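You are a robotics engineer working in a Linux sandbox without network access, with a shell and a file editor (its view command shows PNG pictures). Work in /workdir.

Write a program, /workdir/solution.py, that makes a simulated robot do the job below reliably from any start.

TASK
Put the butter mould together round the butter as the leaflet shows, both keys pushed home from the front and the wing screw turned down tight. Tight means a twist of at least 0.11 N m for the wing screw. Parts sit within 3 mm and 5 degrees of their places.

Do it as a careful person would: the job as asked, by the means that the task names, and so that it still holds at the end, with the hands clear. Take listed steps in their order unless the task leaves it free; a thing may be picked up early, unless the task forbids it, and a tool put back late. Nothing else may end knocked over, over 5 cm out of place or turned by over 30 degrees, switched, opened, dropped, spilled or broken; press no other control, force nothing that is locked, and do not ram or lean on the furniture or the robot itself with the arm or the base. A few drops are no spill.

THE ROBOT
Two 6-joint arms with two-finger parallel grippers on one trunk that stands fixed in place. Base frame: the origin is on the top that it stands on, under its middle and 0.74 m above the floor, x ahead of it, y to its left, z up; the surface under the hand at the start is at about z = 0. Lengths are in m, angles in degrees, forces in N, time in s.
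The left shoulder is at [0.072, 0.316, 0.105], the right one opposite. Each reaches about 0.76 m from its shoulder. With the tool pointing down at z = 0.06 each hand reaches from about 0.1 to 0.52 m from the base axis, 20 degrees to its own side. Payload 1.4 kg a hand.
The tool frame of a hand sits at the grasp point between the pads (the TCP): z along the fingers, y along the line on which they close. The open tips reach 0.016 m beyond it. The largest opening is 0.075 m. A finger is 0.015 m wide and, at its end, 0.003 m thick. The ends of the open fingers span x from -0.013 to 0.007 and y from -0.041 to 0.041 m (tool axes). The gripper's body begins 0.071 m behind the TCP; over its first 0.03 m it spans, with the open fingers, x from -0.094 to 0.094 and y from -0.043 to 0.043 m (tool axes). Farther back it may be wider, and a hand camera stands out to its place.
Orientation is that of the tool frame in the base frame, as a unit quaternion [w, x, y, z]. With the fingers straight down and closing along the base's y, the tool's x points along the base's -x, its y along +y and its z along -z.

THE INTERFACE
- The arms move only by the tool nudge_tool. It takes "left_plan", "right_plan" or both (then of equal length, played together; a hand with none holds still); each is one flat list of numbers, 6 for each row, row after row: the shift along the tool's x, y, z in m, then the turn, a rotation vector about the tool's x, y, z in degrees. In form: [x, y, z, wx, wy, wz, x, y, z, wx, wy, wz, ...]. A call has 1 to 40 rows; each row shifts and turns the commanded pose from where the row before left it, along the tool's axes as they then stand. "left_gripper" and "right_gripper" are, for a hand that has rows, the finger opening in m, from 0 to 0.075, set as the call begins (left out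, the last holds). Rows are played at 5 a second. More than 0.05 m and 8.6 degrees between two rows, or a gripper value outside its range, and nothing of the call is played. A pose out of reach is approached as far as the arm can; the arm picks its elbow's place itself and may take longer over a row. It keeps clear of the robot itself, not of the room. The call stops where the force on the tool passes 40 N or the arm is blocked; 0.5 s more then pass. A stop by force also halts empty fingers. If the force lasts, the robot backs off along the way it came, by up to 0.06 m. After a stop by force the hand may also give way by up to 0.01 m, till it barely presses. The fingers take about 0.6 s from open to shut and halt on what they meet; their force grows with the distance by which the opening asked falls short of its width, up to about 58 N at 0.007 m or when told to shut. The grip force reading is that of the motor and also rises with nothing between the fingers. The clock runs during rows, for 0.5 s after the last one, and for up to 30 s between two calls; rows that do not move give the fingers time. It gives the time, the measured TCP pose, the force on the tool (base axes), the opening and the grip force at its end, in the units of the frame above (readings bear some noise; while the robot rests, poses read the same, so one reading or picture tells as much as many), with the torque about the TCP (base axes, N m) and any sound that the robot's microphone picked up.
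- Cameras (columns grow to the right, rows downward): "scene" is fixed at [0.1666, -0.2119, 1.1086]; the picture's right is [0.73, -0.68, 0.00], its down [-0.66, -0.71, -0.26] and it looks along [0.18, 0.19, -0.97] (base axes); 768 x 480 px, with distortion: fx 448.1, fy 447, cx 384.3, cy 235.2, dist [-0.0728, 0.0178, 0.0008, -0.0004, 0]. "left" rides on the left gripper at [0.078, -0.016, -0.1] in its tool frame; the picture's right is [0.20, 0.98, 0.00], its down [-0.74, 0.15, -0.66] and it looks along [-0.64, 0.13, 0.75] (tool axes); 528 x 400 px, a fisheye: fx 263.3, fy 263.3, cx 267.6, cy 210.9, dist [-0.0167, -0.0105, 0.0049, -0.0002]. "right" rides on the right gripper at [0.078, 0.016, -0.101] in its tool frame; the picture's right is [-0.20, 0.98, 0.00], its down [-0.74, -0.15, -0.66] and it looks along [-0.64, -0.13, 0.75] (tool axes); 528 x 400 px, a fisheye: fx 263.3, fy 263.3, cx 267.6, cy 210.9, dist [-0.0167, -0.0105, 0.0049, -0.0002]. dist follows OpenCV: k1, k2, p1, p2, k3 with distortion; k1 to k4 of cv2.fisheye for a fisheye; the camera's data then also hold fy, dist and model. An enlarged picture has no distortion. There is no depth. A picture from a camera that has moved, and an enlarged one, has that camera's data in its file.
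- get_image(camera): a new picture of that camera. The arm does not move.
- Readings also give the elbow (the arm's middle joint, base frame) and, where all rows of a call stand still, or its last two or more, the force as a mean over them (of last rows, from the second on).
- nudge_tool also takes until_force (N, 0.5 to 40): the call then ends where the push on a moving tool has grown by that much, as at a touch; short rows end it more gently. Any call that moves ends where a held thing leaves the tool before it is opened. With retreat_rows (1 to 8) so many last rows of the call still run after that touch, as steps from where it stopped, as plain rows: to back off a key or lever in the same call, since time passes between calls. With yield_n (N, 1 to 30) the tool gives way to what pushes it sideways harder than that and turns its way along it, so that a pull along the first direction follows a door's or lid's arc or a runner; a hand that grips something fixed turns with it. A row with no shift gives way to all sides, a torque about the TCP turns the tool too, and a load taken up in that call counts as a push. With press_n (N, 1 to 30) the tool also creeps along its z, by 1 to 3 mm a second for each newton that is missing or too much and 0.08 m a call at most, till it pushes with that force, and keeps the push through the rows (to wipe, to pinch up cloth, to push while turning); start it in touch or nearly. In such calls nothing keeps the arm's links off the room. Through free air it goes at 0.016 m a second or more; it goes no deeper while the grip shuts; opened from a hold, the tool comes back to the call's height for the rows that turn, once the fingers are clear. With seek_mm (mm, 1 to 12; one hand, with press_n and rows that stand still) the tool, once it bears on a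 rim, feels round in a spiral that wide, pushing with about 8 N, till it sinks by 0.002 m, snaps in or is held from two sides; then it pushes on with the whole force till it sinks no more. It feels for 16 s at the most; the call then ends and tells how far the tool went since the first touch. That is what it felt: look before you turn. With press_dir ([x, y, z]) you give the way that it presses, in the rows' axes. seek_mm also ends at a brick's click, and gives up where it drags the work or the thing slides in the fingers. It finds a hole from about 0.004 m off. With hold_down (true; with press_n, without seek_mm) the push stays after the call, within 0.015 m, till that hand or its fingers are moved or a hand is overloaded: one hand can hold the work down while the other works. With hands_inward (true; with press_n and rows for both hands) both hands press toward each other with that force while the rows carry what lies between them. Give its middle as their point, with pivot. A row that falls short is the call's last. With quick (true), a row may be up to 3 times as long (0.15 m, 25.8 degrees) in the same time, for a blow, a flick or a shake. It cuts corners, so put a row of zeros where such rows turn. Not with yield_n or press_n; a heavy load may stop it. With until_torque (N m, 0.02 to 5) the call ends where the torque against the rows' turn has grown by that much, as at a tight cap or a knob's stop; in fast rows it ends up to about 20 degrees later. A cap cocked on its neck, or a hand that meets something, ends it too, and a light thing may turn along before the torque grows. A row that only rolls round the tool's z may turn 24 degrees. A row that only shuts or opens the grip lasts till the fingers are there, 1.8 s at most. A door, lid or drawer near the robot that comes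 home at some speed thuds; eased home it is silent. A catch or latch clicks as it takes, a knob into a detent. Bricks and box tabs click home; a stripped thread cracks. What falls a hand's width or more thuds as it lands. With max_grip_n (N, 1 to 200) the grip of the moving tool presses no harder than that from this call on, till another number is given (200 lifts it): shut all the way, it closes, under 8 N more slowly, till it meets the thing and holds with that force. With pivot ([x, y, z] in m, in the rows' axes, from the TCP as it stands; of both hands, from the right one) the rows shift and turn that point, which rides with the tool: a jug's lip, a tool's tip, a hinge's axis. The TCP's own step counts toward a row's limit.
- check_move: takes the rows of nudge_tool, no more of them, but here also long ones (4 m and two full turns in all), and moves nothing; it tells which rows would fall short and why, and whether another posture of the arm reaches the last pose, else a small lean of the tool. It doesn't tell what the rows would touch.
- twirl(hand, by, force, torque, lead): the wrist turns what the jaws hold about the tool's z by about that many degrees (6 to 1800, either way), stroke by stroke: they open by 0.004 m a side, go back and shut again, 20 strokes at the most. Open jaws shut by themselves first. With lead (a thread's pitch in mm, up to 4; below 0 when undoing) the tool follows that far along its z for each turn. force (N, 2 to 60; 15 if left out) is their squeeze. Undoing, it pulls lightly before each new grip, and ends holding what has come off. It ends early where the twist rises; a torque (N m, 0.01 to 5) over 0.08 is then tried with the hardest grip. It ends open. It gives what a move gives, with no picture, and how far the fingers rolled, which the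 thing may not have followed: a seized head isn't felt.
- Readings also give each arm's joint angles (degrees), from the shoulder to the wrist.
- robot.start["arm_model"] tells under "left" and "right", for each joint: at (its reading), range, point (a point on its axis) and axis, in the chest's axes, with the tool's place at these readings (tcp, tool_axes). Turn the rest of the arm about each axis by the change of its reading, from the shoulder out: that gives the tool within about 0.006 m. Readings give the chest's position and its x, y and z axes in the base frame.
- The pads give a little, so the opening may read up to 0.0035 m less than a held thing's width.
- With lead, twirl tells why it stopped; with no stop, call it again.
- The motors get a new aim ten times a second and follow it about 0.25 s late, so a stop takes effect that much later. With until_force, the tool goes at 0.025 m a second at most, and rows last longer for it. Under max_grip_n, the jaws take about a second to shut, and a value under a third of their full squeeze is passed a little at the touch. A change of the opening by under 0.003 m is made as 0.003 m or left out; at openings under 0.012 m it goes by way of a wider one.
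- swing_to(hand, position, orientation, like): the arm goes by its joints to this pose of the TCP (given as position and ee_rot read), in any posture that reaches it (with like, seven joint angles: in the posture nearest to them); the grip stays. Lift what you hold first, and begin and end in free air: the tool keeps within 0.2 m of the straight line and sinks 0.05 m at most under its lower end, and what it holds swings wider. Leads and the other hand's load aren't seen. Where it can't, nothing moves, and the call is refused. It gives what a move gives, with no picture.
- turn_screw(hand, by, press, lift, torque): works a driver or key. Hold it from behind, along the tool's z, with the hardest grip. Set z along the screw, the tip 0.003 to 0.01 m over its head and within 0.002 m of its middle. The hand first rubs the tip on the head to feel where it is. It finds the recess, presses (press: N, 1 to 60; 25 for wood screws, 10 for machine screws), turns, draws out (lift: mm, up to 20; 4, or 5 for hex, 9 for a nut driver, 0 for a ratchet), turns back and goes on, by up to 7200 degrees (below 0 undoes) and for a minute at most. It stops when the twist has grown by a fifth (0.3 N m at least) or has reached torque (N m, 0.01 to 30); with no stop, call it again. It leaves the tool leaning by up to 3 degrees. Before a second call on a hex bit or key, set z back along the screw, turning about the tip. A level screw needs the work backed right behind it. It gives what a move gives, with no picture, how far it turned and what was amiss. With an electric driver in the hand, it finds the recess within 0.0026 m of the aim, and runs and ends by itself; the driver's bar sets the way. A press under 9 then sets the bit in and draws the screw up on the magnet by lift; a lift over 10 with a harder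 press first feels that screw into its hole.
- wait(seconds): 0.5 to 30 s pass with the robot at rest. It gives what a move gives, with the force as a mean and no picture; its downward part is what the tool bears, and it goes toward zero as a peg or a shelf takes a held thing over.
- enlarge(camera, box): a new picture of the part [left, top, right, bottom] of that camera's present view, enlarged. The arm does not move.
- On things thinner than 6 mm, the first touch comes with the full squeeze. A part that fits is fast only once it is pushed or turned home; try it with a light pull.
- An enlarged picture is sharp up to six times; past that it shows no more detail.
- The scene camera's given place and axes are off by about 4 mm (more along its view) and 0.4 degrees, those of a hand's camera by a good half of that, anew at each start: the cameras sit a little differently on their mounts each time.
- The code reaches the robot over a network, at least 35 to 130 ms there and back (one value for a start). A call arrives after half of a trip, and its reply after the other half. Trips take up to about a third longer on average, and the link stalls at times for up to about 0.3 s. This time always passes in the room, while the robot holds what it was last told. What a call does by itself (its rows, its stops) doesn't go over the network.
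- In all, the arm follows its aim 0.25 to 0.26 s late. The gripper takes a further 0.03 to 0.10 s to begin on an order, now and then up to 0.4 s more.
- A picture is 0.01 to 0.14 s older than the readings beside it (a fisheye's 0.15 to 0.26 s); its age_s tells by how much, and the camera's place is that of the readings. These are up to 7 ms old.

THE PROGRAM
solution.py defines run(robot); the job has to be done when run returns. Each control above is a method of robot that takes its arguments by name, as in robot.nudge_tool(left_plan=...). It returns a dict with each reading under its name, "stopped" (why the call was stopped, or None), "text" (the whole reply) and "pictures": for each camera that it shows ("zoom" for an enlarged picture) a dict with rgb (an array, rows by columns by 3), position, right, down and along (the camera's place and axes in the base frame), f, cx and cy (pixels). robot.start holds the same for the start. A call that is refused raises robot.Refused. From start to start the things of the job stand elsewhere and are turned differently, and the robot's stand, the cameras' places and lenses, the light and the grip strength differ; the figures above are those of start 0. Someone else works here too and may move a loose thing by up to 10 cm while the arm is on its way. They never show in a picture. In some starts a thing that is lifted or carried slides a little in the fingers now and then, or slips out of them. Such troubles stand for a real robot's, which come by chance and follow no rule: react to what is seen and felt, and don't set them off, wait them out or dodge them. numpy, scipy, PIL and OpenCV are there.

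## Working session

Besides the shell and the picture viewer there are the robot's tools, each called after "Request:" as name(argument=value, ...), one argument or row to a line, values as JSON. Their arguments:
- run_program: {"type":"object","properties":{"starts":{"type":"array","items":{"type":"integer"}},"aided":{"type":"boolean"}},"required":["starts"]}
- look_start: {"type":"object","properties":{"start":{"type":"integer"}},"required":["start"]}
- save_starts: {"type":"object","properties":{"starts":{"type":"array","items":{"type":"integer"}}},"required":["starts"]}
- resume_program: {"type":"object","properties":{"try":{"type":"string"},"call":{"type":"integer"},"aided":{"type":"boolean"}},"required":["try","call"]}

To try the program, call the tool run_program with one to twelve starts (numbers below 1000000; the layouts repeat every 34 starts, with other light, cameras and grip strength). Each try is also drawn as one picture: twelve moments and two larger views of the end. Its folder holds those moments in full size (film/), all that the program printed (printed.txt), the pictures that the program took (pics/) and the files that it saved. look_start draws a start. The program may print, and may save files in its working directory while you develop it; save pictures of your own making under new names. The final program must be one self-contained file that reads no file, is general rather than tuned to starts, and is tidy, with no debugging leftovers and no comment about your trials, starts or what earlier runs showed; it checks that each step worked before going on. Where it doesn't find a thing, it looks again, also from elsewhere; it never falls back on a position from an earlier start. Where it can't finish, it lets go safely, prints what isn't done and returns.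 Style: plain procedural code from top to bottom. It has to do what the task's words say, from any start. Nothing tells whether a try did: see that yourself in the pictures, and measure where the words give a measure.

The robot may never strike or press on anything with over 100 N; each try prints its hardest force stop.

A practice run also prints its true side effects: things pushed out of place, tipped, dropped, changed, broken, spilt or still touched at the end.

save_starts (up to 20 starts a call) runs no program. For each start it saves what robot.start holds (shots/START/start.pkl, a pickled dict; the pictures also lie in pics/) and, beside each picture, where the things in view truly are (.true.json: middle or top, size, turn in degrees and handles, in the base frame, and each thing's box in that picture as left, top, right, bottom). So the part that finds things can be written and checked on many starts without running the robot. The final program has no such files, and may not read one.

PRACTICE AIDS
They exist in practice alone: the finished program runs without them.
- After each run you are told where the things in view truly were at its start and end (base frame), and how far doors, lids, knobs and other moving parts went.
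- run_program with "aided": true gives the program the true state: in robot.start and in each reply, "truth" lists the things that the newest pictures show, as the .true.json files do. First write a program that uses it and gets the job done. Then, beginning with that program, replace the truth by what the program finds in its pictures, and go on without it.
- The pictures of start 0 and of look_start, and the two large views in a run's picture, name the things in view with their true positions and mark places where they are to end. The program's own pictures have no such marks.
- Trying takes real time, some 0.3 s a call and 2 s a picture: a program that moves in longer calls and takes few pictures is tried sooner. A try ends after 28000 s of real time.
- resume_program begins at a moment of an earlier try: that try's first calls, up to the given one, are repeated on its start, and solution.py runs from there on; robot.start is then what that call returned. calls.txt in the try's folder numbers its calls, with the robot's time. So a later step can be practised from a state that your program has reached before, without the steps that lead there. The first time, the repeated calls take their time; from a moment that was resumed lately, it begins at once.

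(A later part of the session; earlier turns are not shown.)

```bash
cd /workdir; cat s/f_arm.py s/g_survey.py
```

```text
# ---------------------------------------------------------------- moving an arm

ROBOT = {}
ARMS = {hand: dict(offset=np.zeros(6), usual=np.zeros(6), sag=np.zeros(6), pull=np.zeros(6), load=None, barred=[], tried=[]) for hand in SIDE}
THINGS = []
FRICTION = np.array([0.25, 0.7, 0.6, 0.6, 0.45, 0.45]) * DEG
PARKED = np.array([25, -30, 10, 80, 0, 0]) * DEG
UP = np.array([0, 0, 1.0])


class Trouble(Exception):
    """A step did not go as meant; the caller looks again and tries anew."""


def own_side(hand, q):
    return q * (SIDE[hand], 1, 1, 1, SIDE[hand], SIDE[hand])


PARKED_WALLS = {hand: arm_walls(hand, own_side(hand, PARKED)) - (0, 0, 0, 0.01) for hand in SIDE}


def tool_as_read(reply, hand):
    w, x, y, z = reply[hand + '_ee_rot']
    T = shift(*reply[hand + '_position'])
    T[:3, :3] = Rotation.from_quat([x, y, z, w]).as_matrix()
    return T


def camera_as_read(picture):
    T = shift(*picture['position'])
    T[:3, :3] = Rotation.from_matrix(np.c_[picture['right'], picture['down'], picture['along']]).as_matrix()
    return T


def take_readings(reply):
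    for hand, arm in ARMS.items():
        arm.update(q=joints_for(hand, tool_as_read(reply, hand)) + arm['offset'], force=np.array(reply[hand + '_wrist_force']),
                   gap=reply[hand + '_finger_gap'], squeeze=reply[hand + '_gripper_force'])
    return reply


def begin(robot):
    ROBOT['robot'] = robot
    take_readings(robot.start)
    for hand, arm in ARMS.items():
        T = tool_as_read(robot.start, hand)
        mount = inv(T) @ camera_as_read(robot.start['pictures'][hand])
        arm.update(command=T, aim=arm['q'], given_mount=mount, mount=mount)


def tool(hand):
    return forward(hand, ARMS[hand]['q'])


def room(hand, q):
    """How far a posture is from a stretched arm, from postures that the robot refused, and from the ends of the joints' ranges as read."""
    spare = np.fmin(leeway(q - ARMS[hand]['offset']), (q[..., 2] + 60 * DEG) / 3)
    for barred in ARMS[hand]['barred']:
        spare = np.fmin(spare, np.abs(q - barred).max(-1) - 8 * DEG)
    return spare


def set_offset(hand, offset):
    """Sets by how much the joints truly differ from their readings."""
    arm = ARMS[hand]
    arm.update(q=arm['q'] + offset - arm['offset'], aim=arm['aim'] + offset - arm['offset'], offset=offset)


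def command(hand, T):
    """Sets the commanded pose outright, since rows only change it and no reading tells it."""
    x, y, z, w = Rotation.from_matrix(T[:3, :3]).as_quat()
    try:
        reply = take_readings(ROBOT['robot'].swing_to(hand=hand, position=T[:3, 3].tolist(), orientation=[float(w), float(x), float(y), float(z)]))
        ARMS[hand]['command'] = tool_as_read(reply, hand) if reply['stopped'] else T
    except ROBOT['robot'].Refused:
        ARMS[hand]['command'] = T


def regain(hand):
    """After a stop, aims the arm at where it is."""
    arm = ARMS[hand]
    read = np.clip(arm['q'] - arm['offset'], LOW + 0.3 * DEG, HIGH - 0.3 * DEG)
    command(hand, forward(hand, read))
    arm.update(aim=read + arm['offset'], sag=np.zeros(6), pull=np.zeros(6))


def play(hand, path, opening=None):
    """Sends the arm through these postures, a row each, leading every joint by its friction."""
    arm, rows = ARMS[hand], []
    for q in path:
        arm['pull'] = np.clip(arm['pull'] + (q - arm['aim']) / (0.1 * DEG), -1, 1)
        T = forward(hand, np.clip(q - arm['offset'] + arm['sag'] + arm['pull'] * FRICTION, LOW + 0.3 * DEG, HIGH - 0.3 * DEG))
        step = step_of(inv(arm['command']) @ T)
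        for left in range(int(max(norm(step[:3]) / 0.049, norm(step[3:]) / (8.5 * DEG))) + 1, 0, -1):
            step = step_of(inv(arm['command']) @ T) / left
            arm['command'] = arm['command'] @ shift(*step[:3]) @ screw_motion(np.r_[0, 0, 0, step[3:]])
            rows.append(np.r_[step[:3], step[3:] / DEG])
        arm['aim'] = q
    options = {} if opening is None else {hand + '_gripper': float(opening)}
    for first in range(0, len(rows), 40):
        reply = take_readings(ROBOT['robot'].nudge_tool(**{hand + '_plan': np.ravel(rows[first:first + 40]).tolist()}, **options))
        fault = reply['stopped'] or next((key for key in reply if 'out of reach' in key), None)
        if fault:
            arm['barred'] += [q for q in (arm['q'], arm['aim']) if not reply['stopped'] and np.abs(q - arm['q']).max() < 25 * DEG]
            regain(hand)
            raise Trouble(f'the {hand} arm stopped: {fault}')
    return reply


def paced(hand, postures, speed=0.2):
    """Rows along the joint path through these postures, at about this speed of the tool (m/s)."""
    dense = np.vstack([np.linspace(a, b, 20, endpoint=False) for a, b in zip(postures, postures[1:])] + [postures[-1]])
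    T = forward(hand, dense)
    steps = inv(T[:-1]) @ T[1:]
    length = np.r_[0, np.cumsum(np.maximum(norm(steps[:, :3, 3]), 0.33 * Rotation.from_matrix(steps[:, :3, :3]).magnitude()) + 1e-9)]
    at = np.linspace(0, length[-1], int(length[-1] / (0.2 * speed)) + 2)[1:]
    return list(np.array([np.interp(at, length, joint) for joint in dense.T]).T)


def leaning(hand, T, angles):
    """Each pose, with the tool's tip leaning away from the shoulder by each of these angles."""
    at = T[..., None, :3, 3]
    about = shift(*np.moveaxis(at, -1, 0)) @ turn('z', np.arctan2(at[..., 1] - ROOT[hand][1], at[..., 0] - ROOT[hand][0]))
    return about @ turn('y', -angles) @ inv(about) @ T[..., None, :, :]


def upright_enough(hand, T):
    """The postures for these poses, with the tool leaning outward, else inward, where the wrist cannot bend or the arm cannot reach."""
    q = joints_for(hand, leaning(hand, T, np.r_[np.arange(0, 50, 0.5), np.arange(0, -30, -0.5)] * DEG))
    fine = (q[..., 3] - ARMS[hand]['offset'][3] < HIGH[3] - 1.2 * DEG) & (q[..., 2] > -62 * DEG)
    if not fine.any(-1).all():
        raise Trouble(f'a pose is beyond the {hand} arm')
    return np.take_along_axis(q, fine.argmax(-1)[..., None, None], -2)[..., 0, :]


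def slide(hand, goal, speed=0.04):
    """Takes the tool to a pose on the straight way."""
    T = forward(hand, ARMS[hand]['aim'])
    way = step_of(inv(T) @ goal)
    poses = np.array([T @ shift(*way[:3] * share) @ screw_motion(np.r_[0, 0, 0, way[3:] * share]) for share in np.linspace(0, 1, 7)])
    play(hand, paced(hand, upright_enough(hand, poses), speed))


def move_by(hand, shifts, speed=0.06):
    slide(hand, shift(*shifts) @ forward(hand, ARMS[hand]['aim']), speed)


def easing(hand, q, away):
    """The last rows into a posture: every joint comes the same way each time, so it stops alike each time."""
    T = forward(hand, q)
    twists = joint_twists(hand, q)
    sideways = np.sign((twists[:3] - skew(T[:3, 3]) @ twists[3:]).T @ away + 1e-3)
    rates = np.nan_to_num(joints_for(hand, shift(*unit(away) * 0.004) @ T) - q) / DEG
    back = np.where(np.abs(rates) > 0.15, np.sign(rates), sideways) * (0.6, 1, 1, 1, 0.7, 0.7)
    return [q + back * share * DEG for share in (1, 1, 0.65, 0.35, 0.15, 0.05, 0)]


def arrive(hand, q, away, way=(), opening=None):
    """Goes along the way and eases into the posture."""
    last = easing(hand, q, np.array(away, float))
    play(hand, paced(hand, [ARMS[hand]['aim'], *way, last[0]]) + last[1:], opening)


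def trim(hand, most=2 * DEG):
    """What the joints now fall short of their aim is made up from the next move on."""
    arm = ARMS[hand]
    arm['sag'] = np.clip(arm['sag'] + 0.6 * (arm['aim'] - arm['q']), -most, most)


def set_fingers(hand, opening):
    play(hand, [ARMS[hand]['aim']], opening)


def balls_of(hand, gap=None):
    arm = ARMS[hand]
    balls = gripper_balls(hand, arm['gap'] if gap is None else gap)
    return np.vstack([balls, load_balls(arm['load']['kind'], arm['held'])]) if arm['load'] else balls


def standing(*but):
    """The things that are in no hand, without these."""
    skipped = [id(thing) for thing in but] + [id(arm['load']) for arm in ARMS.values()]
    return [thing for thing in THINGS if id(thing) not in skipped]


def surroundings(hand):
    return np.concatenate([obstacles(standing()), PARKED_WALLS[OTHER[hand]]])


def route(hand, goal, gap=None):
    """Postures between the present one and the goal that keep the arm and its load clear."""
    start, balls, rng = ARMS[hand]['aim'], balls_of(hand, gap), np.random.default_rng(1)
    walls = np.concatenate([obstacles(standing()), arm_walls(OTHER[hand], ARMS[OTHER[hand]]['q'])])
    ends = np.array([start, goal])
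    at_ends, places = clearance(hand, ends, balls, walls), forward(hand, ends)[:, :3, 3]
    lifts = np.array([0, -0.6, -1, 0.3, 0, 0]) * rng.uniform(0, 40 * DEG, (240, 2, 1))
    scatter = rng.normal(size=(240, 2, 6)) * np.linspace(0, 25 * DEG, 240)[:, None, None] * (0.6, 0.8, 0.8, 1, 1, 1)
    vias = np.clip(ends + lifts + scatter, LOW + 6 * DEG, HIGH - 4 * DEG)
    ways = [ends] + sorted((np.vstack([start, via, goal]) for via in vias), key=lambda way: np.abs(np.diff(way, axis=0)).max(1).sum())
    for margin in (0.03, 0.012):
        for way in ways:
            q = np.array(paced(hand, way, 0.07))
            frames = links(hand, q)
            need = np.minimum(margin, (at_ends - 2 * MM + 6 * margin * norm(frames[6][:, None, :3, 3] - places)).min(1))
            if norm(frames[4][:, :2, 3] - ROOT[hand][:2]).min() > 0.07 and all(np.all(clearance(hand, q[k::3], balls, walls) > need[k::3]) for k in range(min(3, len(q)))):
                return list(way[1:-1])
    raise Trouble(f'no clear way for the {hand} arm')


def travel(hand, q, away=None, opening=None):
    """Takes the arm to a posture by a clear way; with away, it eases in from that side."""
    set_offset(hand, ARMS[hand]['usual'])
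    command(hand, ARMS[hand]['command'])
    way = route(hand, q, None if opening is None else max(opening, ARMS[hand]['gap']))
    ARMS[hand]['sag'] = np.zeros(6)
    if away is None:
        play(hand, paced(hand, [ARMS[hand]['aim'], *way, q]), opening)
    else:
        arrive(hand, q, away, way, opening)


def park(hand):
    if np.abs(ARMS[hand]['aim'] - own_side(hand, PARKED)).max() > 10 * DEG:
        travel(hand, own_side(hand, PARKED))


# ---------------------------------------------------------------- surveying the table, and learning how far the readings are off

SURVEY = np.array([(20, -20, 5, 80, -20, 95), (-25, -20, -5, 84, 0, 0), (-5, 5, -10, 75, 30, -90), (20, -10, -5, 82, 5, -105)]) * DEG
OFFSET_SPREAD = np.array([2, 1, 1, 1.5, 3.5, 3.5]) * DEG
LARGER = ('base', 'full rack', 'bar', 'butter', 'pattern', 'press')
LYING_SCREW = turn('x', 105 * DEG)
ATTITUDES = {'screw': (UPRIGHT, LYING_SCREW)}
FALLEN = {kind: [turn(axis, angle * DEG) for angle in angles] for kind, axis, angles in (
    ('pattern', 'x', [180]), ('butter', 'x', []), ('side', 'x', [90, -90]), ('end', 'x', [90, -90]), ('press', 'x', [118, -118, 180]),
    ('bar', 'x', [180]), ('key', 'y', [90, -90, 180]), ('screw', 'x', [-105]))}


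def picture(hand):
    arm = ARMS[hand]
    view = dict(ROBOT['robot'].get_image(camera=hand)['pictures'][hand])
    arm['q'] = joints_for(hand, camera_as_read(view) @ inv(arm['given_mount'])) + arm['offset']
    if arm['load']:
        arm['load'].update(pose=tool(hand) @ arm['held'], squeezed=min(1, arm['gap'] / 0.05) if arm['load']['kind'] == 'butter' else 1)
    pose = tool(hand) @ arm['mount']
    grippers = [(gripper_prisms(ARMS[each]['gap']), inv(pose) @ tool(each)) for each in SIDE if each == hand or ARMS[each]['load']]
    return dict(view, hand=hand, read=arm['q'] - arm['offset'], pose=pose, grippers=grippers)


def enlarged(view, points):
    """A sharper picture of the part of this one that holds these points."""
    uv = np.clip(pixels(view, points), 30, np.array(view['rgb'].shape[1::-1]) - 30)
    box = np.r_[uv.min(0) - 25, uv.max(0) + 25].astype(int).tolist()
    zoom = ROBOT['robot'].enlarge(camera=view['hand'], box=box)['pictures']['zoom']
    return dict(zoom, whole=view, **{key: view[key] for key in ('hand', 'pose', 'grippers')})


def measure_mount(hand):
    """Finds from the open fingers, seen against the table, how the camera sits on the hand."""
    arm, view = ARMS[hand], picture(hand)
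    fingers = [dict(kind='finger', pose=tool(hand) @ np.diag((1, side, 1, 1)) @ shift(y=arm['gap'] / 2)) for side in (-1, 1)]
    views = [view] + [enlarged(view, apply(finger['pose'], FINGER['points'])) for finger in fingers]
    for each in views:
        each['grippers'] = []
    fit(views[:1], fingers, [], [together(views, freedom(tool(hand), (3, 3, 3), (0, 0, 0)))], (9, 5, 3), (2, 1))
    fit(views, fingers, [], [together(views, freedom(tool(hand), (2, 2, 2), (0.2, 0.2, 0.2)))], tolerances=(2, 1, 0.6))
    if min(finger['match'] for finger in fingers) > 0.6:
        arm['mount'] = inv(tool(hand)) @ view['pose']


def wobble(view, size=1.0):
    """How far a hand's camera may be from where the corrected readings put it."""
    return freedom(view['pose'] @ shift(z=-0.05), [1.5 * size] * 3, [0.5 * size] * 3)


def survey_pictures():
    views = []
    for hand in SIDE:
        park(OTHER[hand])
        for q in own_side(hand, SURVEY):
            travel(hand, q, opening=0.075)
            views.append(picture(hand))
    return views


def set_offsets(views, offsets):
    for hand, arm in ARMS.items():
        arm['usual'] = offsets[hand]
        set_offset(hand, offsets[hand])
    for view in views:
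        view['pose'] = forward(view['hand'], view['read'] + offsets[view['hand']]) @ ARMS[view['hand']]['mount']


def rough_offsets(views):
    """The joints' offsets that make the sightings of the larger things agree from picture to picture."""
    sightings = []
    for view in views:
        scene = []
        for k, kind in enumerate(LARGER):
            thing = find(kind, [view], scene, count=3, lean=3.0)
            if thing and thing['match'] > 0.72 and thing['colour'] > 0.45:
                scene.append(thing)
                sightings.append((view, k, apply(inv(view['pose']), middle_of(thing)), middle_of(thing)))
    heights = [SHAPES[kind]['high'][2] / 2 for kind in LARGER]
    places = [np.median([at[:2] for _, j, _, at in sightings if j == k] or [(0.3, 0)], 0) for k in range(len(LARGER))]

    def misses(x):
        offsets, out = dict(zip(SIDE, x[:12].reshape(2, 6) * OFFSET_SPREAD)), [0.7 * x[:12], 0.1 * x[12:]]
        for view, k, seen, _ in sightings:
            eye = forward(view['hand'], view['read'] + offsets[view['hand']]) @ ARMS[view['hand']]['mount']
            expected = apply(inv(eye), np.r_[places[k] + 0.01 * x[12 + 2 * k:14 + 2 * k], heights[k]])
            out += [(unit(expected) - unit(seen)) / (0.8 * DEG), [np.log(norm(expected) / norm(seen)) / 0.04]]
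        return np.concatenate(out)

    x = least_squares(misses, np.zeros(12 + 2 * len(LARGER)), loss='soft_l1', max_nfev=25).x
    return dict(zip(SIDE, x[:12].reshape(2, 6) * OFFSET_SPREAD))


def adjust(views, scene):
    """Fits the joints' offsets and the things' places to all the pictures at once."""
    joints = [[(view, joint_twists(hand, view['read'] + ARMS[hand]['offset']) * OFFSET_SPREAD / 2.5) for view in views if view['hand'] == hand] for hand in SIDE]
    doubts = joints + [[(view, wobble(view))] for view in views] + [[(thing, sliding(thing, 10, 4))] for thing in scene]
    x = fit(views, [thing for thing in scene if thing['kind'] != 'leaflet'], scene, doubts, tolerances=(5, 3, 1.5, 0.8))
    fitted = [view['pose'] for view in views]
    set_offsets(views, {hand: ARMS[hand]['offset'] + change * OFFSET_SPREAD / 2.5 for hand, change in zip(SIDE, x)})
    for view, pose in zip(views, fitted):
        view['pose'] = pose


def lettering(views, base):
    """How much darker the base's top is where FRONT should stand than at the opposite edge."""
    x, y = grid(np.linspace(-44, 44, 45), np.linspace(-65, -57, 5))
    points, middle, contrast = np.c_[x, y, np.full(len(x), 31.9)] * MM, np.abs(x) < 21, []
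    for side in (1, -1):
        at = apply(base['pose'], points * (side, side, 1))
        seen = [lookup(tone(view)[..., 1], pixels(view, at)) for view in views if in_sight(view, at + (0, 0, MM), standing()).mean() > 0.95]
        contrast.append(np.mean([light[~middle].mean() - light[middle].mean() for light in seen]) if seen else 0.04)
    return contrast[0] - contrast[1]


def of_kind(kind):
    return [thing for thing in THINGS if thing['kind'] == kind]


def take_in(thing, views):
    """Notes a thing that the pictures show, and what goes with it."""
    if not any(other is thing for other in THINGS):
        THINGS.append(thing)
    if thing['kind'] == 'base' and lettering(views, thing) < 0:
        thing['pose'] = thing['pose'] @ turn('z', np.pi)
    if thing['kind'] == 'butter':
        THINGS.append(spot('slab', views, THINGS, near=np.r_[thing['pose'][:2, 3], 0.08]) or dict(kind='slab', pose=level(thing['pose'])))
    if thing['kind'] == 'full rack':
        thing['kind'] = 'rack'
        THINGS.extend(dict(kind=kind, pose=thing['pose'] @ shift(0, y * MM, 5 * MM), on=thing) for kind, y, _ in RACK_SLOTS)
        screw = dict(kind='screw', pose=thing['pose'] @ shift(0, 0.0807, 0.005), on=thing)
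        fit(clearest(views, screw, THINGS, 3), [screw], THINGS + [screw], [[(screw, sliding(screw, 1.5, 4))]], (5, 3), (2, 1.2))
        if screw['match'] > 0.62:
            THINGS.append(screw)


def survey():
    """Looks over the table with both hands and notes the things on it."""
    THINGS.clear()
    for hand in SIDE:
        move_by(hand, max(0.01, 0.23 - tool(hand)[2, 3]) * UP, 0.15)
    for hand in SIDE:
        park(hand)
        measure_mount(hand)
    views = survey_pictures()
    set_offsets(views, rough_offsets(views))
    THINGS.append(chart_table(views))
    for _ in range(2):
        for kind in [kind for kind in LARGER if not of_kind(kind)]:
            THINGS.extend(filter(None, [spot(kind, views, THINGS)]))
        adjust(views, THINGS)
        THINGS[1:] = [thing for thing in THINGS[1:] if shows(thing, 0.55)]
        if all(of_kind(kind) for kind in LARGER):
            break
    THINGS[0] = chart_table(views)
    for thing in THINGS[1:]:
        take_in(thing, views)
    for kind in ('key', 'key') if of_kind('screw') else ('screw', 'key', 'key'):
        THINGS.extend(filter(None, [spot(kind, views, THINGS, ATTITUDES.get(kind, (UPRIGHT,)))]))
```

```bash
cd /workdir; cat s/j_moves.py
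```

```text
# ---------------------------------------------------------------- picking up and putting down

def shut(hand, width, closed=0.0):
    """Shuts the fingers on something this wide; for a gentle grip they first halt just short of it."""
    if closed:
        set_fingers(hand, width + 0.004)
    for _ in range(4):
        before = ARMS[hand]['gap']
        set_fingers(hand, closed)
        if ARMS[hand]['gap'] < width + 0.001 or before - ARMS[hand]['gap'] < 0.0005:
            break
    if not width - 0.005 < ARMS[hand]['gap'] < width + 0.005:
        raise Trouble(f"the {hand} fingers shut to {ARMS[hand]['gap'] / MM:.0f} mm on a thing of {width / MM:.0f} mm")


def first_station(hand, T, above, away):
    """The posture of the first look: 5 cm farther from this pose than the second, or less where the arm lacks the room."""
    for extra in (0.05, 0.025):
        try:
            q = upright_enough(hand, shift(*(above + extra) * away) @ T)
        except Trouble:
            continue
        if room(hand, q) > 0 and clearance(hand, q - ARMS[hand]['offset'], balls_of(hand), FIXTURES) > 0.008:
            return q
    return upright_enough(hand, shift(*above * away) @ T)


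def approach(hand, thing, grip, opening, above, loose=0.0, away=UP):
    """Brings the open fingers round a thing from that side, looking at it on the way."""
    if ARMS[OTHER[hand]]['load'] is not thing:
        park(OTHER[hand])
    ARMS[hand]['tried'].append(joints_for(hand, thing['pose'] @ grip))
    travel(hand, first_station(hand, thing['pose'] @ grip, above, away), away, opening)
    look(hand, thing, True, loose, 'on' in thing)
    check_sight(thing, 0.5)
    trim(hand)
    for _ in range(4):
        arrive(hand, upright_enough(hand, shift(*above * away) @ thing['pose'] @ grip), away)
        look(hand, thing, False, loose / 3)
        check_sight(thing, 0.5)
        trim(hand)
        if norm((tool(hand) - thing['pose'] @ grip)[:3, 3] - above * away) < 1.3 * MM:
            break
    slide(hand, thing['pose'] @ grip, 0.03)


def draw_back(hand):
    """Draws a held key out of its tenon, if it is in one."""
    key = ARMS[hand]['load']
    if key and key['kind'] == 'key' and 0.125 < key['pose'][2, 3] < 0.14:
        move_by(hand, -0.045 * key['pose'][:3, 1], 0.02)


def grasp(hand, part, grip, kind, away, loose):
    """Comes at the part from that side and shuts the fingers on it; a leaning grip turns it square to the pads."""
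    offsets = apply(part['pose'], SHAPES[part['kind']]['points']) - (part['pose'] @ grip)[:3, 3]
    approach(hand, part, grip, kind['opening'], (offsets @ away)[norm(np.cross(offsets, away)) < 0.045].max() + 0.023, loose, away)
    shut(hand, kind['width'], kind['closed'])
    held = turn('x', np.arcsin(grip[2, 1] * (abs(grip[2, 1]) < 0.5))) @ inv(grip)
    ARMS[hand].update(load=part, held=held, seat=held, grip=kind, tried=ARMS[hand]['tried'][:-1])
    part.update(match=1.0, doubts=0, confirmed=False)


def draw_out(hand, goal):
    """Draws the load out of a seat, to this pose of the tool; leaves it there if it is stuck fast."""
    part, seat = ARMS[hand]['load'], tool(hand)
    slide(hand, goal, 0.03)
    lag = (goal - tool(hand))[:3, 3]
    if norm(lag) > 0.012 and ARMS[hand]['force'] @ unit(lag) < -11:
        slide(hand, seat, 0.03)
        let_go(hand)
        part['lost'] = True
        raise Trouble(f"the {part['kind']} is stuck")


def pick(hand, part, grip, spare=None):
    loose = 1.5 * ('on' in part or part['kind'] == 'butter' or part['pose'][2, 2] < 0.99)
    grasp(hand, part, grip, spare or PARTS[part['kind']], way_out(part['pose'] @ grip), loose)
    carrier = part.pop('on', None)
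    part['homes'] = [(carrier, inv(carrier['pose']) @ part['pose'])] if carrier else []
    draw_back(hand)
    draw_out(hand, shift(z=0.02) @ forward(hand, ARMS[hand]['aim']))
    move_by(hand, (0.075 if carrier else 0.04) * UP, 0.08)
    look(hand)
    check_load(hand)


def load_to(hand, pose):
    """The pose of the tool that puts its load at this pose."""
    return pose @ inv(ARMS[hand]['held'])


def let_go(hand, rise=0.06):
    arm = ARMS[hand]
    part = arm['load']
    part.update(pose=tool(hand) @ arm['held'], squeezed=1)
    arm['load'] = None
    set_fingers(hand, arm['grip']['width'] + 0.008)
    move_by(hand, 0.02 * UP, 0.03)
    move_by(hand, (rise - 0.02) * UP, 0.08)


def set_down(hand, pose, rise=0.0):
    """Sets the load down at a free spot, letting go this much above it."""
    part = ARMS[hand]['load']
    under = [thing for thing in standing() if distance(WALLS[thing['kind']] @ inv(thing['pose']), pose[:3, 3] - 2 * MM * UP) < 0]
    park(OTHER[hand])
    travel(hand, upright_enough(hand, load_to(hand, shift(z=rise + 0.035) @ pose)), UP)
    if under:
        root = group_of(under[0])[0]
        relative = inv(root['pose']) @ pose
        look(hand, root, True)
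        check_sight(root)
        pose = root['pose'] @ relative
    else:
        look(hand)
    trim(hand)
    arrive(hand, upright_enough(hand, load_to(hand, shift(z=rise + 0.012) @ pose)), UP)
    slide(hand, load_to(hand, shift(z=rise - (0.002 if under else 0.004)) @ pose), 0.015)
    let_go(hand)
    part['pose'] = pose
    if under and root['kind'] == 'base':
        part['on'] = root


def back_off(hand, opening):
    set_fingers(hand, min(opening, 0.075))
    move_by(hand, -0.07 * tool(hand)[:3, 2])


def hand_over(giver, onward):
    """Passes a part that was taken with a spare grip to the other hand, which takes it the right way round."""
    arm, taker, part = ARMS[giver], OTHER[giver], ARMS[giver]['load']
    _, pose, grip = choose_meeting(giver, part['kind'], inv(arm['held']), arm['grip']['width'], onward)
    if grip is None:
        part['doubts'] = 2
        raise Trouble(f"the {taker} hand cannot take over the {part['kind']}")
    park(taker)
    travel(giver, joints_for(giver, load_to(giver, pose)), UP)
    look(giver)
    check_load(giver)
    try:
        grasp(taker, part, grip, PARTS[part['kind']], -(part['pose'] @ grip)[:3, 2], 4.0)
    except Trouble:
        part.pop('lost', None)
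        back_off(taker, PARTS[part['kind']]['opening'])
        raise
    arm['load'], part['homes'] = None, []
    back_off(giver, arm['grip']['width'] + 0.012)
    park(giver)
    look(taker)
    check_load(taker)


def empty_hands():
    """Sets down whatever a hand holds."""
    for hand, arm in ARMS.items():
        if arm['load']:
            set_down(hand, *spot_for_load(hand))


def push(part):
    """Slides a part that no hand can take to where one can."""
    choice = choose_push(part)
    if not choice:
        part['berth'] = 12
        of_kind('base')[0].pop('site', None)
        raise Trouble(f"no hand can reach the {part['kind']}")
    hand, T, bear, way = choice
    approach(hand, part, inv(part['pose']) @ T, 0, 0.045, 1.5 * ('on' in part), way_out(T))
    move_by(hand, -bear * UP, 0.02)
    move_by(hand, way, 0.03)
    move_by(hand, 0.06 * way_out(T) - 0.01 * unit(way))
    part.update(pose=shift(*way - 0.012 * unit(way)) @ part['pose'], lost=True)
    find_lost()


def relay(part, onward, keep_out=()):
    """Brings a part to a spot, or into a hand, from which it gets to its place more easily."""
    if takeable(part, part['pose']) > 0 or part['kind'] == 'butter':
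        hand, grip, pose = choose_relay(part, onward, keep_out)
        pick(hand, part, grip)
        return set_down(hand, pose)
    choice = choose_spare(part, onward)
    if not choice:
        return push(part)
    pick(choice[0], part, *choice[1:])
    hand_over(choice[0], onward)


# ---------------------------------------------------------------- putting a part in its place

ASIDES = np.array([(0, 0, 0), (0, 0.5, 2), (1.2, -0.5, 1), (-1.2, 0.8, 1), (2, 0, 2.5), (-2, -0.8, 0)]) * MM


def align(hand, guide, place, away, tolerance, looking=True):
    """Moves the load till the pictures, else the readings, show it at this place, given in the guide's frame; the way in counts less."""
    for _ in range(6):
        arrive(hand, upright_enough(hand, load_to(hand, guide['pose'] @ place)), guide['pose'][:3, :3] @ away)
        if looking:
            look(hand, guide)
            check_sight(guide)
            check_load(hand)
        trim(hand)
        if norm(load_miss(hand, guide, place) * (1 - 0.8 * np.abs(away))).max() < tolerance:
            return


def load_miss(hand, guide, place):
    """How far each corner of the load is from this place, in the guide's axes."""
    return misplacement(ARMS[hand]['load']['kind'], tool(hand) @ ARMS[hand]['held'], guide['pose'] @ place) @ place[:3, :3].T


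def wriggle(hand, guide):
    """Feels sideways and round with a load that is held up, bearing down lightly; True once it sinks."""
    T, height = forward(hand, ARMS[hand]['aim']), tool(hand)[2, 3]
    about = flat(*(T @ ARMS[hand]['held'])[:2, 3], yaw_of(guide['pose']))
    for size, (x, y, yaw), sign in product((1, 1.75), ((0, 2 * MM, 0), (2 * MM, 0, 0), (0, 0, 1.5 * DEG)), (1, -1)):
        slide(hand, shift(z=height - 0.005 - T[2, 3]) @ about @ flat(*np.multiply((x, y, yaw), size * sign)) @ inv(about) @ T, 0.012)
        if tool(hand)[2, 3] < height - 0.0025:
            return True
    return False


def feed(hand, guide, place, start, end, bear):
    """Slides the load from one shift off its place to the other, a little at a time, till it is held up for good."""
    way, length = guide['pose'][:3, :3] @ unit(end - start), norm(end - start)
    wriggles = 0 if bear or ARMS[hand]['load']['kind'] == 'butter' else 2
    for share in np.linspace(0, 1, int(length / 0.009) + 2)[1:]:
        offset = start + share * (end - start) - np.interp(share, (0.45, 0.75), (bear, 0)) * UP
        before = tool(hand)
        slide(hand, load_to(hand, guide['pose'] @ shift(*offset) @ place), 0.012)
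        lag, progress = (forward(hand, ARMS[hand]['aim']) - tool(hand))[:3, 3] @ way, (tool(hand) - before)[:3, 3] @ way
        if lag > 0.004 + bear * (2 if progress < 0.0025 else 4.5):
            if not wriggles or (load_miss(hand, guide, place) - end)[:, 2].max() < 0.004 or not wriggle(hand, guide):
                return
            wriggles -= 1


def let_go_height(hand, pose, task):
    """How far above this pose the load has to be let go for the fingers to keep clear."""
    heights = np.linspace(*task['let_go'], 14)
    balls = releasing_balls(hand, task['kind'])
    spare = distance(obstacles(standing()), apply(load_to(hand, shift(z=heights) @ pose), balls[:, :3])) - balls[:, 3]
    return heights[np.argmax(np.r_[spare.min(1)[:-1] > 2.5 * MM, True])]


def snug_up(hand):
    """Draws a side toward the end by which it is held, so that its far end cannot stay on the groove's rim."""
    move_by(hand, 0.035 * (tool(hand) - tool(hand) @ ARMS[hand]['held'])[:3, 3] * (1, 1, 0), 0.012)


def insert(hand, guide, place, task):
    """Puts the load in its place, given in the guide's frame; where it catches, draws back and aims anew, a little aside."""
    arm = ARMS[hand]
    hover, near, away = task['hover'], task['near'], unit(np.sign(task['hover']))
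    way_out = np.eye(3)[np.abs(near).argmax()] * np.sign(near)
    beside = task['beside'] * SIDE[hand] * (place @ inv(arm['held']))[:3, 1]
    park(OTHER[hand])
    over = guide['pose'] @ shift(*hover + beside) @ place
    for rise in (0.17 - over[2, 3], 0) if over[2, 3] < 0.13 else (0,):
        travel(hand, upright_enough(hand, load_to(hand, shift(z=rise) @ guide['pose'] @ shift(*hover + beside) @ place)), UP)
        look(hand, guide, True)
        check_sight(guide)
    trim(hand)
    base = guide.get('on', guide)
    arm['load']['homes'].insert(0, (base, inv(base['pose']) @ guide['pose'] @ place))
    for aside in ASIDES - np.outer(ASIDES @ way_out, way_out):
        align(hand, guide, shift(*hover + beside) @ place, UP, 3 * MM)
        slide(hand, load_to(hand, guide['pose'] @ shift(*near + beside + (hover - near) * (0.4, 0.4, 0.15)) @ place))
        if task['beside']:
            align(hand, guide, shift(*near + beside) @ place, away, 1.2 * MM)
        align(hand, guide, shift(*near + aside) @ place, away, 0.6 * MM, not task['beside'])
        height = let_go_height(hand, guide['pose'] @ place, task)
        feed(hand, guide, place, way_out * (near @ way_out) + aside, way_out * height + aside, task['bear'])
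        look(hand, guide)
        short = load_miss(hand, guide, place) @ way_out
        if short.max() < height + 0.012 and short.mean() < np.interp(height, task['let_go'], task['within']):
            return
        for station in (way_out * short.mean(), near, hover):
            draw_out(hand, load_to(hand, guide['pose'] @ shift(*station) @ place))
        look(hand)
        check_load(hand)
    arm['tried'].append(joints_for(hand, load_to(hand, guide['pose'] @ place)))
    arm['load']['doubts'] = sum(np.abs(q - arm['tried'][-1]).max() < 12 * DEG for q in arm['tried'])
    raise Trouble(f"the {task['name']} does not go in")


def nearest_place(part, base, task):
    return min(base['pose'] @ task['places'], key=lambda place: norm(misplacement(part['kind'], part['pose'], place)).max())


def in_place(part, base, task):
    """Whether the part, as last seen, sits in its place; the screw need only stand in its hole."""
    if part.get('on') is not base:
        return False
    if part['kind'] == 'screw':
        at = inv(base['pose']) @ part['pose']
        return norm(at[:2, 3]) < 0.005 and at[2, 3] < 0.1245 and at[2, 2] > np.cos(8 * DEG)
    miss = misplacement(part['kind'], part['pose'], nearest_place(part, base, task))
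    raised, drawn = part['kind'] in BOARDS and miss[:, 2].max() > 0.0035, part['kind'] == 'key' and abs(miss[:, 1].mean()) > 0.002
    return norm(miss).max() < 0.005 and not raised and not drawn


def check_seat(hand, part, base, task):
    """Looks at a part that was just let go; at a board, or at one that does not seem to sit in its place, also from a better viewpoint."""
    expected = inv(base['pose']) @ part['pose']
    look(hand, part, True, 1.0, True)
    if part['kind'] in BOARDS or has_moved(base) or not shows(part) or not in_place(part, base, task):
        part['pose'] = base['pose'] @ expected
        inspect(part)
        check_sight(part)
    if not in_place(part, base, task):
        raise Trouble(f"the {task['name']} does not sit in its place")


def fetch(part, base, task):
    """Gets the part into a hand that can put it in its place, by way of free spots if need be."""
    for _ in range(8):
        onward = onward_merits(part, base, task)
        if onward.max() < 0:
            base.pop('site', None)
            break
        for hand, arm in ARMS.items():
            if arm['load'] is part and arm['grip'] is not PARTS[part['kind']]:
                hand_over(hand, onward)
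        for hand, arm in ARMS.items():
            if arm['load'] is part and placing_merits(hand, part, base, task, inv(arm['held'])[None]).max() > 0:
                return hand
        empty_hands()
        choice = choose_grip(part, onward)
        if choice:
            pick(choice[0], part, choice[1])
            return choice[0]
        relay(part, onward)
    raise Trouble(f"no grip takes the {task['name']} to its place")


def next_part(base, task):
    """Of two like parts the one in hand comes first, then one that is already on the base, then the one that is easier to get."""
    parts = unplaced(task['kind'])
    return max(parts, key=lambda part: (any(arm['load'] is part for arm in ARMS.values()), part.get('on') is base,
                                        choose_grip(part, onward_merits(part, base, task)) is not None, takeable(part, part['pose']) > 0))


def fit_part(base, task):
    part = next_part(base, task)
    if not in_place(part, base, task):
        hand = fetch(part, base, task)
        merit = placing_merits(hand, part, base, task, inv(ARMS[hand]['held'])[None])[:, 0]
        if part['kind'] == 'screw':
            start_screw(hand, base, task, merit > min(0, merit.max() - 1e-6))
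        else:
            insert(hand, base, task['places'][merit.argmax()], task)
        if part['kind'] == 'side':
            snug_up(hand)
        let_go(hand)
        part.update(on=base, pose=part['pose'] if part['kind'] == 'screw' else nearest_place(part, base, task))
        check_seat(hand, part, base, task)
    part.update(task=task['name'], pose=part['pose'] if part['kind'] == 'screw' else nearest_place(part, base, task))


# ---------------------------------------------------------------- the wing screw

PITCH = 0.002
TWISTS = dict(free=[0.09], calm=12, stiff=0)  # torque readings of the free-running screw; degrees turned since the last twist, and against a firm one


def helix(hand, bar, T, angles):
    """The postures that turn the tool from this pose clockwise about the bar's hole, as far as the joints allow."""
    q = joints_for(hand, bar['pose'] @ shift(z=-PITCH * angles / (2 * np.pi)) @ turn('z', -angles) @ inv(bar['pose']) @ T)
    return q[np.cumprod(leeway(q - ARMS[hand]['offset']) > 1.2 * DEG) > 0]


def start_screw(hand, base, task, usable):
    """Sets the screw into the bar's hole, turned so that the same grip can give it its first part of a turn."""
    arm, bar, places = ARMS[hand], of_kind('bar')[0], base['pose'] @ task['places'][usable]
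    angles = np.arange(0, 100, 5) * DEG

    def first_turn(T):
        q = helix(hand, bar, T, angles)
        return q[np.cumprod(clearance(hand, q, balls_of(hand)[:len(gripper_balls(hand, 0))], obstacles(standing())) > 3 * MM) > 0]

    place = max(places, key=lambda place: len(first_turn(load_to(hand, place))) + joint_room(hand, [load_to(hand, shift(*task['near']) @ place)]) / (2 * DEG))
    insert(hand, bar, inv(bar['pose']) @ place, task)
    play(hand, [arm['aim'], *first_turn(forward(hand, arm['aim']))])


def screw_height(screw, bar):
    """How high the screw's tip is over the bar's underside."""
    return (inv(bar['pose']) @ screw['pose'])[2, 3]


def stroke(hand, bar, sweep):
    """Turns the gripped screw by this angle, in small strides once the twist rises; True when it stands against its stop."""
    q = helix(hand, bar, forward(hand, ARMS[hand]['aim']), np.arange(0, sweep, DEG))
    k, twist = 0, 0
    while k < len(q) - 1:
        stride = 10 if TWISTS['calm'] >= 12 else 2 if twist < 0.25 else 1
        k = min(k + stride, len(q) - 1)
        reading = play(hand, [q[k]])[hand + '_wrist_torque'][2]
        twist = reading - np.median(TWISTS['free'])
        TWISTS['free'] += [reading] * (stride == 10)
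        TWISTS['stiff'] += stride * (twist > 0.2)
        TWISTS['calm'] = (TWISTS['calm'] + stride) * (twist < 0.07)
        if twist > 0.42 or TWISTS['stiff'] > 120:
            regain(hand)
            return True
    return False


def turn_down(screw, bar):
    """Turns the screw by half turns, taking the wing anew for each, till it stands against its stop."""
    hand, at = max(SIDE, key=lambda hand: turning_room(hand, bar['pose'])), None
    for _ in range(20):
        middle = turning_poses(hand, bar['pose'], 0.0)
        start = wrap(2 * (yaw_of(screw['pose']) + np.pi / 2 - yaw_of(middle) - 15 * DEG)) / 2 + 15 * DEG
        screw['pose'] = bar['pose'] @ shift(z=screw_height(screw, bar)) @ turn('z', yaw_of(screw['pose']) - yaw_of(bar['pose']))
        if at is None:
            approach(hand, screw, inv(screw['pose']) @ turning_poses(hand, bar['pose'], start), 0.072, 0.045, 1.0)
        else:
            back = upright_enough(hand, turning_poses(hand, bar['pose'], np.linspace(at, start, 24)))
            play(hand, [*back, back[-1]])
            look(hand, screw, True, 1.0)
            check_sight(screw)
            slide(hand, turning_poses(hand, bar['pose'], start))
        shut(hand, PARTS['screw']['width'])
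        held = inv(tool(hand)) @ screw['pose']
        screw['stopped'] = stroke(hand, bar, start + 91 * DEG)
        screw['pose'], at = tool(hand) @ held, wrap(yaw_of(tool(hand)) - yaw_of(middle))
        set_fingers(hand, 0.072)
        if screw['stopped']:
            return move_by(hand, 0.05 * UP)
    raise Trouble('the wing screw does not get tight')


def tighten(base, screw, bar):
    if not in_place(screw, base, STEPS[-1]):
        screw.pop('task', None)
        fit_part(base, STEPS[-1])
    if not screw.get('stopped'):
        turn_down(screw, bar)
    inspect(screw)
    check_sight(screw)
    if screw_height(screw, bar) > 0.0015:
        screw['stopped'] = False
        raise Trouble('the wing screw binds before it is down')


# ---------------------------------------------------------------- sliding the base to where the hands can work on it

def drag(hand, base, grip, way):
    """Takes the base by a post and slides it through these poses."""
    arm = ARMS[hand]
    approach(hand, base, grip, 0.075, 0.085)
    shut(hand, 0.0317 if abs(grip[1, 1]) > 0.5 else 0.0239)
    held = inv(tool(hand)) @ base['pose']
    q = upright_enough(hand, shift(z=0.001) @ np.array(way) @ grip)
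    q[1:-1] = (q[:-2] + 2 * q[1:-1] + q[2:]) / 4
    play(hand, paced(hand, [arm['aim'], *q[1:]], 0.06))
    for _ in range(2):
        trim(hand, 8 * DEG)
        play(hand, [arm['aim']] * 2)
    arm.update(sag=np.zeros(6), pull=np.zeros(6))
    play(hand, [arm['q']] * 2)
    base['pose'] = level(tool(hand) @ held)
    set_fingers(hand, 0.075)
    move_by(hand, 0.1 * UP, 0.08)
    look(hand, base, True)
    check_sight(base, 0.5)


def arrange_base(base):
    for _ in range(10):
        way = plan_base(base)
        if not way:
            return
        empty_hands()
        part = in_the_way(base, way)
        if part:
            relay(part, np.ones((2, len(PARTS[part['kind']]['grips']))), [dict(kind='base', pose=pose) for pose, _ in way])
        else:
            first = way[0][1]
            count = next((k for k, (_, grip) in enumerate(way) if grip != first), len(way))
            drag(list(SIDE)[first // 8], base, POST_GRIPS[first % 8], [pose for pose, _ in way[:count]])
```

```bash
cd /workdir; cat s/k_recover.py s/y_run.py; tail -12 solution.py
```

```text
# ---------------------------------------------------------------- looking again, and recovering from trouble

WANTED = {'base': 1, 'rack': 1, 'pattern': 1, 'butter': 1, 'press': 1, 'bar': 1, 'key': 2, 'screw': 1}


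def search(kind, scene, around=None, attitudes=(UPRIGHT,)):
    """Looks for a thing round a spot and then all over the table, till two pictures agree; gives the thing or None, and the pictures."""
    targets = [] if around is None else [(np.r_[around, 0], np.r_[around, 0.2])] * 4
    views, sightings = [], []
    targets += [(np.array([x, y, 0]), None) for y in (0.45, 0.15, -0.15, -0.45) for x in (0.2, 0.48)]
    while targets and len(views) < 18:
        target, near = targets.pop(0)
        views.append(picture(go_to_see(target, views)))
        thing = spot(kind, views[-1:], scene, attitudes, near)
        if thing:
            same = [other for other in sightings if norm(middle_of(other) - middle_of(thing)) < 0.03]
            if same:
                return max(same + [thing], key=lambda thing: thing['match']), views
            sightings.append(thing)
            targets.insert(0, (middle_of(thing), np.r_[middle_of(thing)[:2], 0.06]))
    return None, views


def views_round(around, reach, scene):
    """Sharp pictures of the place round a spot from three sides, fitted to the known things there."""
    near = [thing for thing in scene if thing['kind'] != 'leaflet' and distance(WALLS[thing['kind']] @ inv(thing['pose']), around) < 0.07]
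    groups = [[member for member in scene if member.get('on', member) is root] for root in scene if any(thing.get('on', thing) is root for thing in near)]
    known, views = [member for group in groups for member in group], []
    for _ in range(3):
        whole = picture(go_to_see(around, views))
        views.append(enlarged(whole, around + reach * np.vstack([np.c_[disc(0.9), np.zeros(24)], 0.4 * UP])))
        if known:
            fit([whole], known, scene, [together([whole, views[-1]], wobble(whole, 2.5))], (9, 5, 3), (2, 1.2))
    if known:
        fit(views, known, scene, [[(view, wobble(view))] for view in views] + [together(group, sliding(group[0], 2, 1)) for group in groups])
    for thing in known:
        if thing['kind'] in PARTS and 'on' not in thing and thing['edges'] > 30 and thing['match'] < 0.4:
            thing['lost'] = True
    return views, 0.5 if any(shows(thing, 0.6) for thing in known) else 2.0


def known_things():
    return [thing for thing in standing() if not thing.get('lost')]


def fallen_near(kind, around, reach):
    """The part as it lies near this spot, in whatever attitude; None if it is not there."""
    views, play = views_round(around, reach, known_things())
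    scene = known_things()
    found = tumbled(kind, views, scene, around, reach + 0.03)
    if kind == 'pattern':
        found += [dict(thing, pose=thing['pose'] @ shift(z=0.012) @ turn('x', np.pi)) for thing in found]
    for thing in found:
        own = [dict(view) for view in views]
        doubts = [[(thing, freedom(shift(*middle_of(thing)), (2, 2, 2), (3, 3, 3)))]] + [[(view, wobble(view, play))] for view in own]
        fit(own, [thing], scene + [thing], doubts, (9, 5, 3), (2, 1.2))
        thing['gain'] = stands_out(thing, own, scene)
    found = [thing for thing in found if thing['match'] > 0.5 and thing['edges'] > 60 and thing['gain'] > 0.3]
    return max(found, key=lambda thing: (thing['match'] + thing['gain'] - 0.7) * thing['edges'], default=None)


def settle(part, scene):
    """Notes what a found part rests on, and takes a slight tilt or height for an error of sight."""
    body, pose, middle = SHAPES[part['kind']], part['pose'], shift(*middle_of(part))
    if part['kind'] in ('bar', 'butter') and pose[2, 2] < 0:
        pose = pose @ shift(z=body['high'][2]) @ turn('x', np.pi)
    steepest = np.abs(pose[2, :3]).argmax()
    tilt = np.cross(pose[:3, steepest] * np.sign(pose[2, steepest]), UP)
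    if norm(tilt) < 5 * DEG:
        pose = middle @ screw_motion(np.r_[0, 0, 0, tilt]) @ inv(middle) @ pose
    points = apply(pose, body['points'])
    height = points[:, 2].min() - SHAPES['slab']['high'][2] * (part['kind'] == 'butter')
    bearing = points if norm(tilt) > 5 * DEG or height > 0.008 else np.r_[middle[:2, 3], 0.003][None]
    for root in [thing.get('on', thing) for thing in scene if distance(WALLS[thing['kind']] @ inv(thing['pose']), bearing).min() < 0.005]:
        if root['kind'] in ('base', 'rack'):
            part['on'] = root
    part['pose'] = pose if 'on' in part or height > 0.008 else shift(z=-height) @ pose


def refind_part(part):
    """Finds a part that has been moved or has fallen, first round the spot where it was last, then all over the table."""
    kind = part['kind']
    found = fallen_near(kind, np.r_[middle_of(part)[:2], 0.025], 0.13)
    for everywhere in (False, True):
        if everywhere:
            found = search(kind, known_things(), middle_of(part)[:2], (*ATTITUDES.get(kind, (UPRIGHT,)), *FALLEN[kind]))[0]
        closer = found and fallen_near(kind, middle_of(found), norm(SHAPES[kind]['high'] - SHAPES[kind]['low']) / 2 + 0.01)
        if closer or found and everywhere:
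            part.update(pose=(closer or found)['pose'], confirmed=True)
            return settle(part, known_things())
    raise Trouble(f'the {kind} cannot be found')


def found_at_home(part):
    """Whether a lost part stands on the carrier that it was last on, was lifted from or was being put on."""
    last_seen, carrier = part['pose'], part.get('on')
    homes = ([(carrier, inv(carrier['pose']) @ last_seen)] if carrier else []) + part.get('homes', [])
    for carrier, place in [home for home in homes if norm((home[0]['pose'] @ home[1] - last_seen)[:2, 3]) < 0.12][:3]:
        part.update(on=carrier, pose=carrier['pose'] @ place)
        if stands_out(part, inspect(part)[1:], standing(part)) > 0.28 and shows(part, 0.55):
            return True
    part['pose'] = last_seen
    return False


def refind(thing):
    """Finds a thing that has been moved or dropped, with all that stands on it."""
    if found_at_home(thing):
        return
    thing.pop('on', None)
    if thing['kind'] in PARTS:
        return refind_part(thing)
    group, kind = group_of(thing), thing['kind']
    members = [inv(thing['pose']) @ member['pose'] for member in group]
    if len(group) > 1:
        kind = 'group'
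        SHAPES[kind] = shape('wood', [pr for member, T in zip(group, members) for pr in placed(SHAPES[member['kind']]['prisms'], T)])
    scene = [other for other in THINGS if not any(other is member for member in group)]
    found, _ = search(kind, scene, thing['pose'][:2, 3])
    if not found:
        raise Trouble(f"the {thing['kind']} cannot be found")
    if thing['kind'] == 'base' and found['pose'][:3, 0] @ thing['pose'][:3, 0] < 0:
        found['pose'] = found['pose'] @ turn('z', np.pi)
    thing['confirmed'] = norm(middle_of(thing) - apply(found['pose'] @ inv(thing['pose']), middle_of(thing))) < 0.015
    for member, T in zip(group, members):
        member['pose'] = found['pose'] @ T


def find_missing():
    """Searches for each thing that the survey did not show."""
    for kind, count in WANTED.items():
        while len(of_kind(kind)) < count:
            thing, views = search('full rack' if kind == 'rack' else kind, THINGS, None, ATTITUDES.get(kind, (UPRIGHT,)))
            if not thing:
                raise Trouble(f'the {kind} cannot be found')
            take_in(thing, views)


def find_lost():
    for thing in THINGS * 2:
        if thing.get('lost'):
            refind(thing)
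            del thing['lost']


def lift_clear(hand):
    """Takes the tool up, or as far out of the way as the arm allows."""
    T = tool(hand)
    outward = unit((T[:3, 3] - ROOT[hand]) * (1, 1, 0))
    for way in ((0.2 - T[2, 3]) * way_out(T), 0.06 * way_out(T), 0.05 * UP + 0.05 * outward, 0.05 * UP - 0.05 * outward):
        try:
            return move_by(hand, way)
        except Trouble:
            pass


def recover():
    """Gets the hands clear and finds what is lost."""
    for hand, arm in ARMS.items():
        part = arm['load']
        if part:
            play(hand, [arm['aim']] * 3)
            if arm['squeeze'] < 2 or arm['gap'] < max(arm['grip']['width'] - 0.007, 0.003):
                part.update(lost=True, pose=level(tool(hand) @ arm['held']), squeezed=1)
                arm['load'] = None
        if tool(hand)[2, 3] < 0.19:
            if not arm['load']:
                set_fingers(hand, min(0.075, arm['gap'] + 0.012))
            draw_back(hand)
            lift_clear(hand)
        if arm['load'] and part['doubts'] > 1:
            set_down(hand, *spot_for_load(hand))
            part['lost'] = True
    find_lost()


def persist(action, *arguments):
    """Does a thing; after a trouble, recovers and tries again."""
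    for attempt in range(8):
        try:
            if attempt:
                recover()
            return action(*arguments)
        except (Trouble, ROBOT['robot'].Refused) as trouble:
            last = trouble
    raise Trouble(str(last))


# ---------------------------------------------------------------- the job

def do_step(base, task):
    if not done(STEPS[7]) and ('site' not in base or norm(misplacement('base', base['pose'], base['site'])).max() > 0.03):
        arrange_base(base)
        base['site'] = base['pose']
    fit_part(base, task)


def finish():
    base = of_kind('base')[0]
    for task in STEPS:
        if not done(task):
            persist(do_step, base, task)
        for arm in ARMS.values():
            arm.update(barred=[], tried=[])
    persist(tighten, base, of_kind('screw')[0], of_kind('bar')[0])


def withdraw():
    """Sets down what the hands hold and takes them clear of everything."""
    for thing in THINGS:
        thing.pop('lost', None)
    for action in (recover, empty_hands, lambda: park('left'), lambda: park('right')):
        try:
            persist(action)
        except Trouble as trouble:
            print('While withdrawing:', trouble)


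def run(robot):
    begin(robot)
    try:
        persist(survey)
        persist(find_missing)
        finish()
    except Trouble as trouble:
        left = [task['name'] for task in STEPS if not done(task)] + ['tightening the wing screw']
        print(f"Stopped because {trouble}. Not done: {', '.join(left)}.")
    withdraw()
    def tiny():
        s[0]*=-1; return [0.0003*s[0],0,0,0,0,0]
    rng=np.random.default_rng(0); at=np.zeros(2)
    for i in range(CYCLES):
        r=variant(go,still,tiny,i)
        go('o',0.066,still); print(file=f)
        if r[h+'_gripper_force']<0.8: break
        to=rng.uniform(-1,1,2)*(0.003,3); d=to-at; at=to
        robot.nudge_tool(**{h+'_plan':[0,float(d[0]),0,0,0,float(d[1])]}); t[0]+=0.75
CYCLES=30
def variant(go,still,tiny,i):
    go('54',0.054,[0,0,-0.003,0,0,0]); go('47',0.0472,[0,0,0.003,0,0,0]); return go('t',None,tiny()+tiny()+tiny()+tiny())
```

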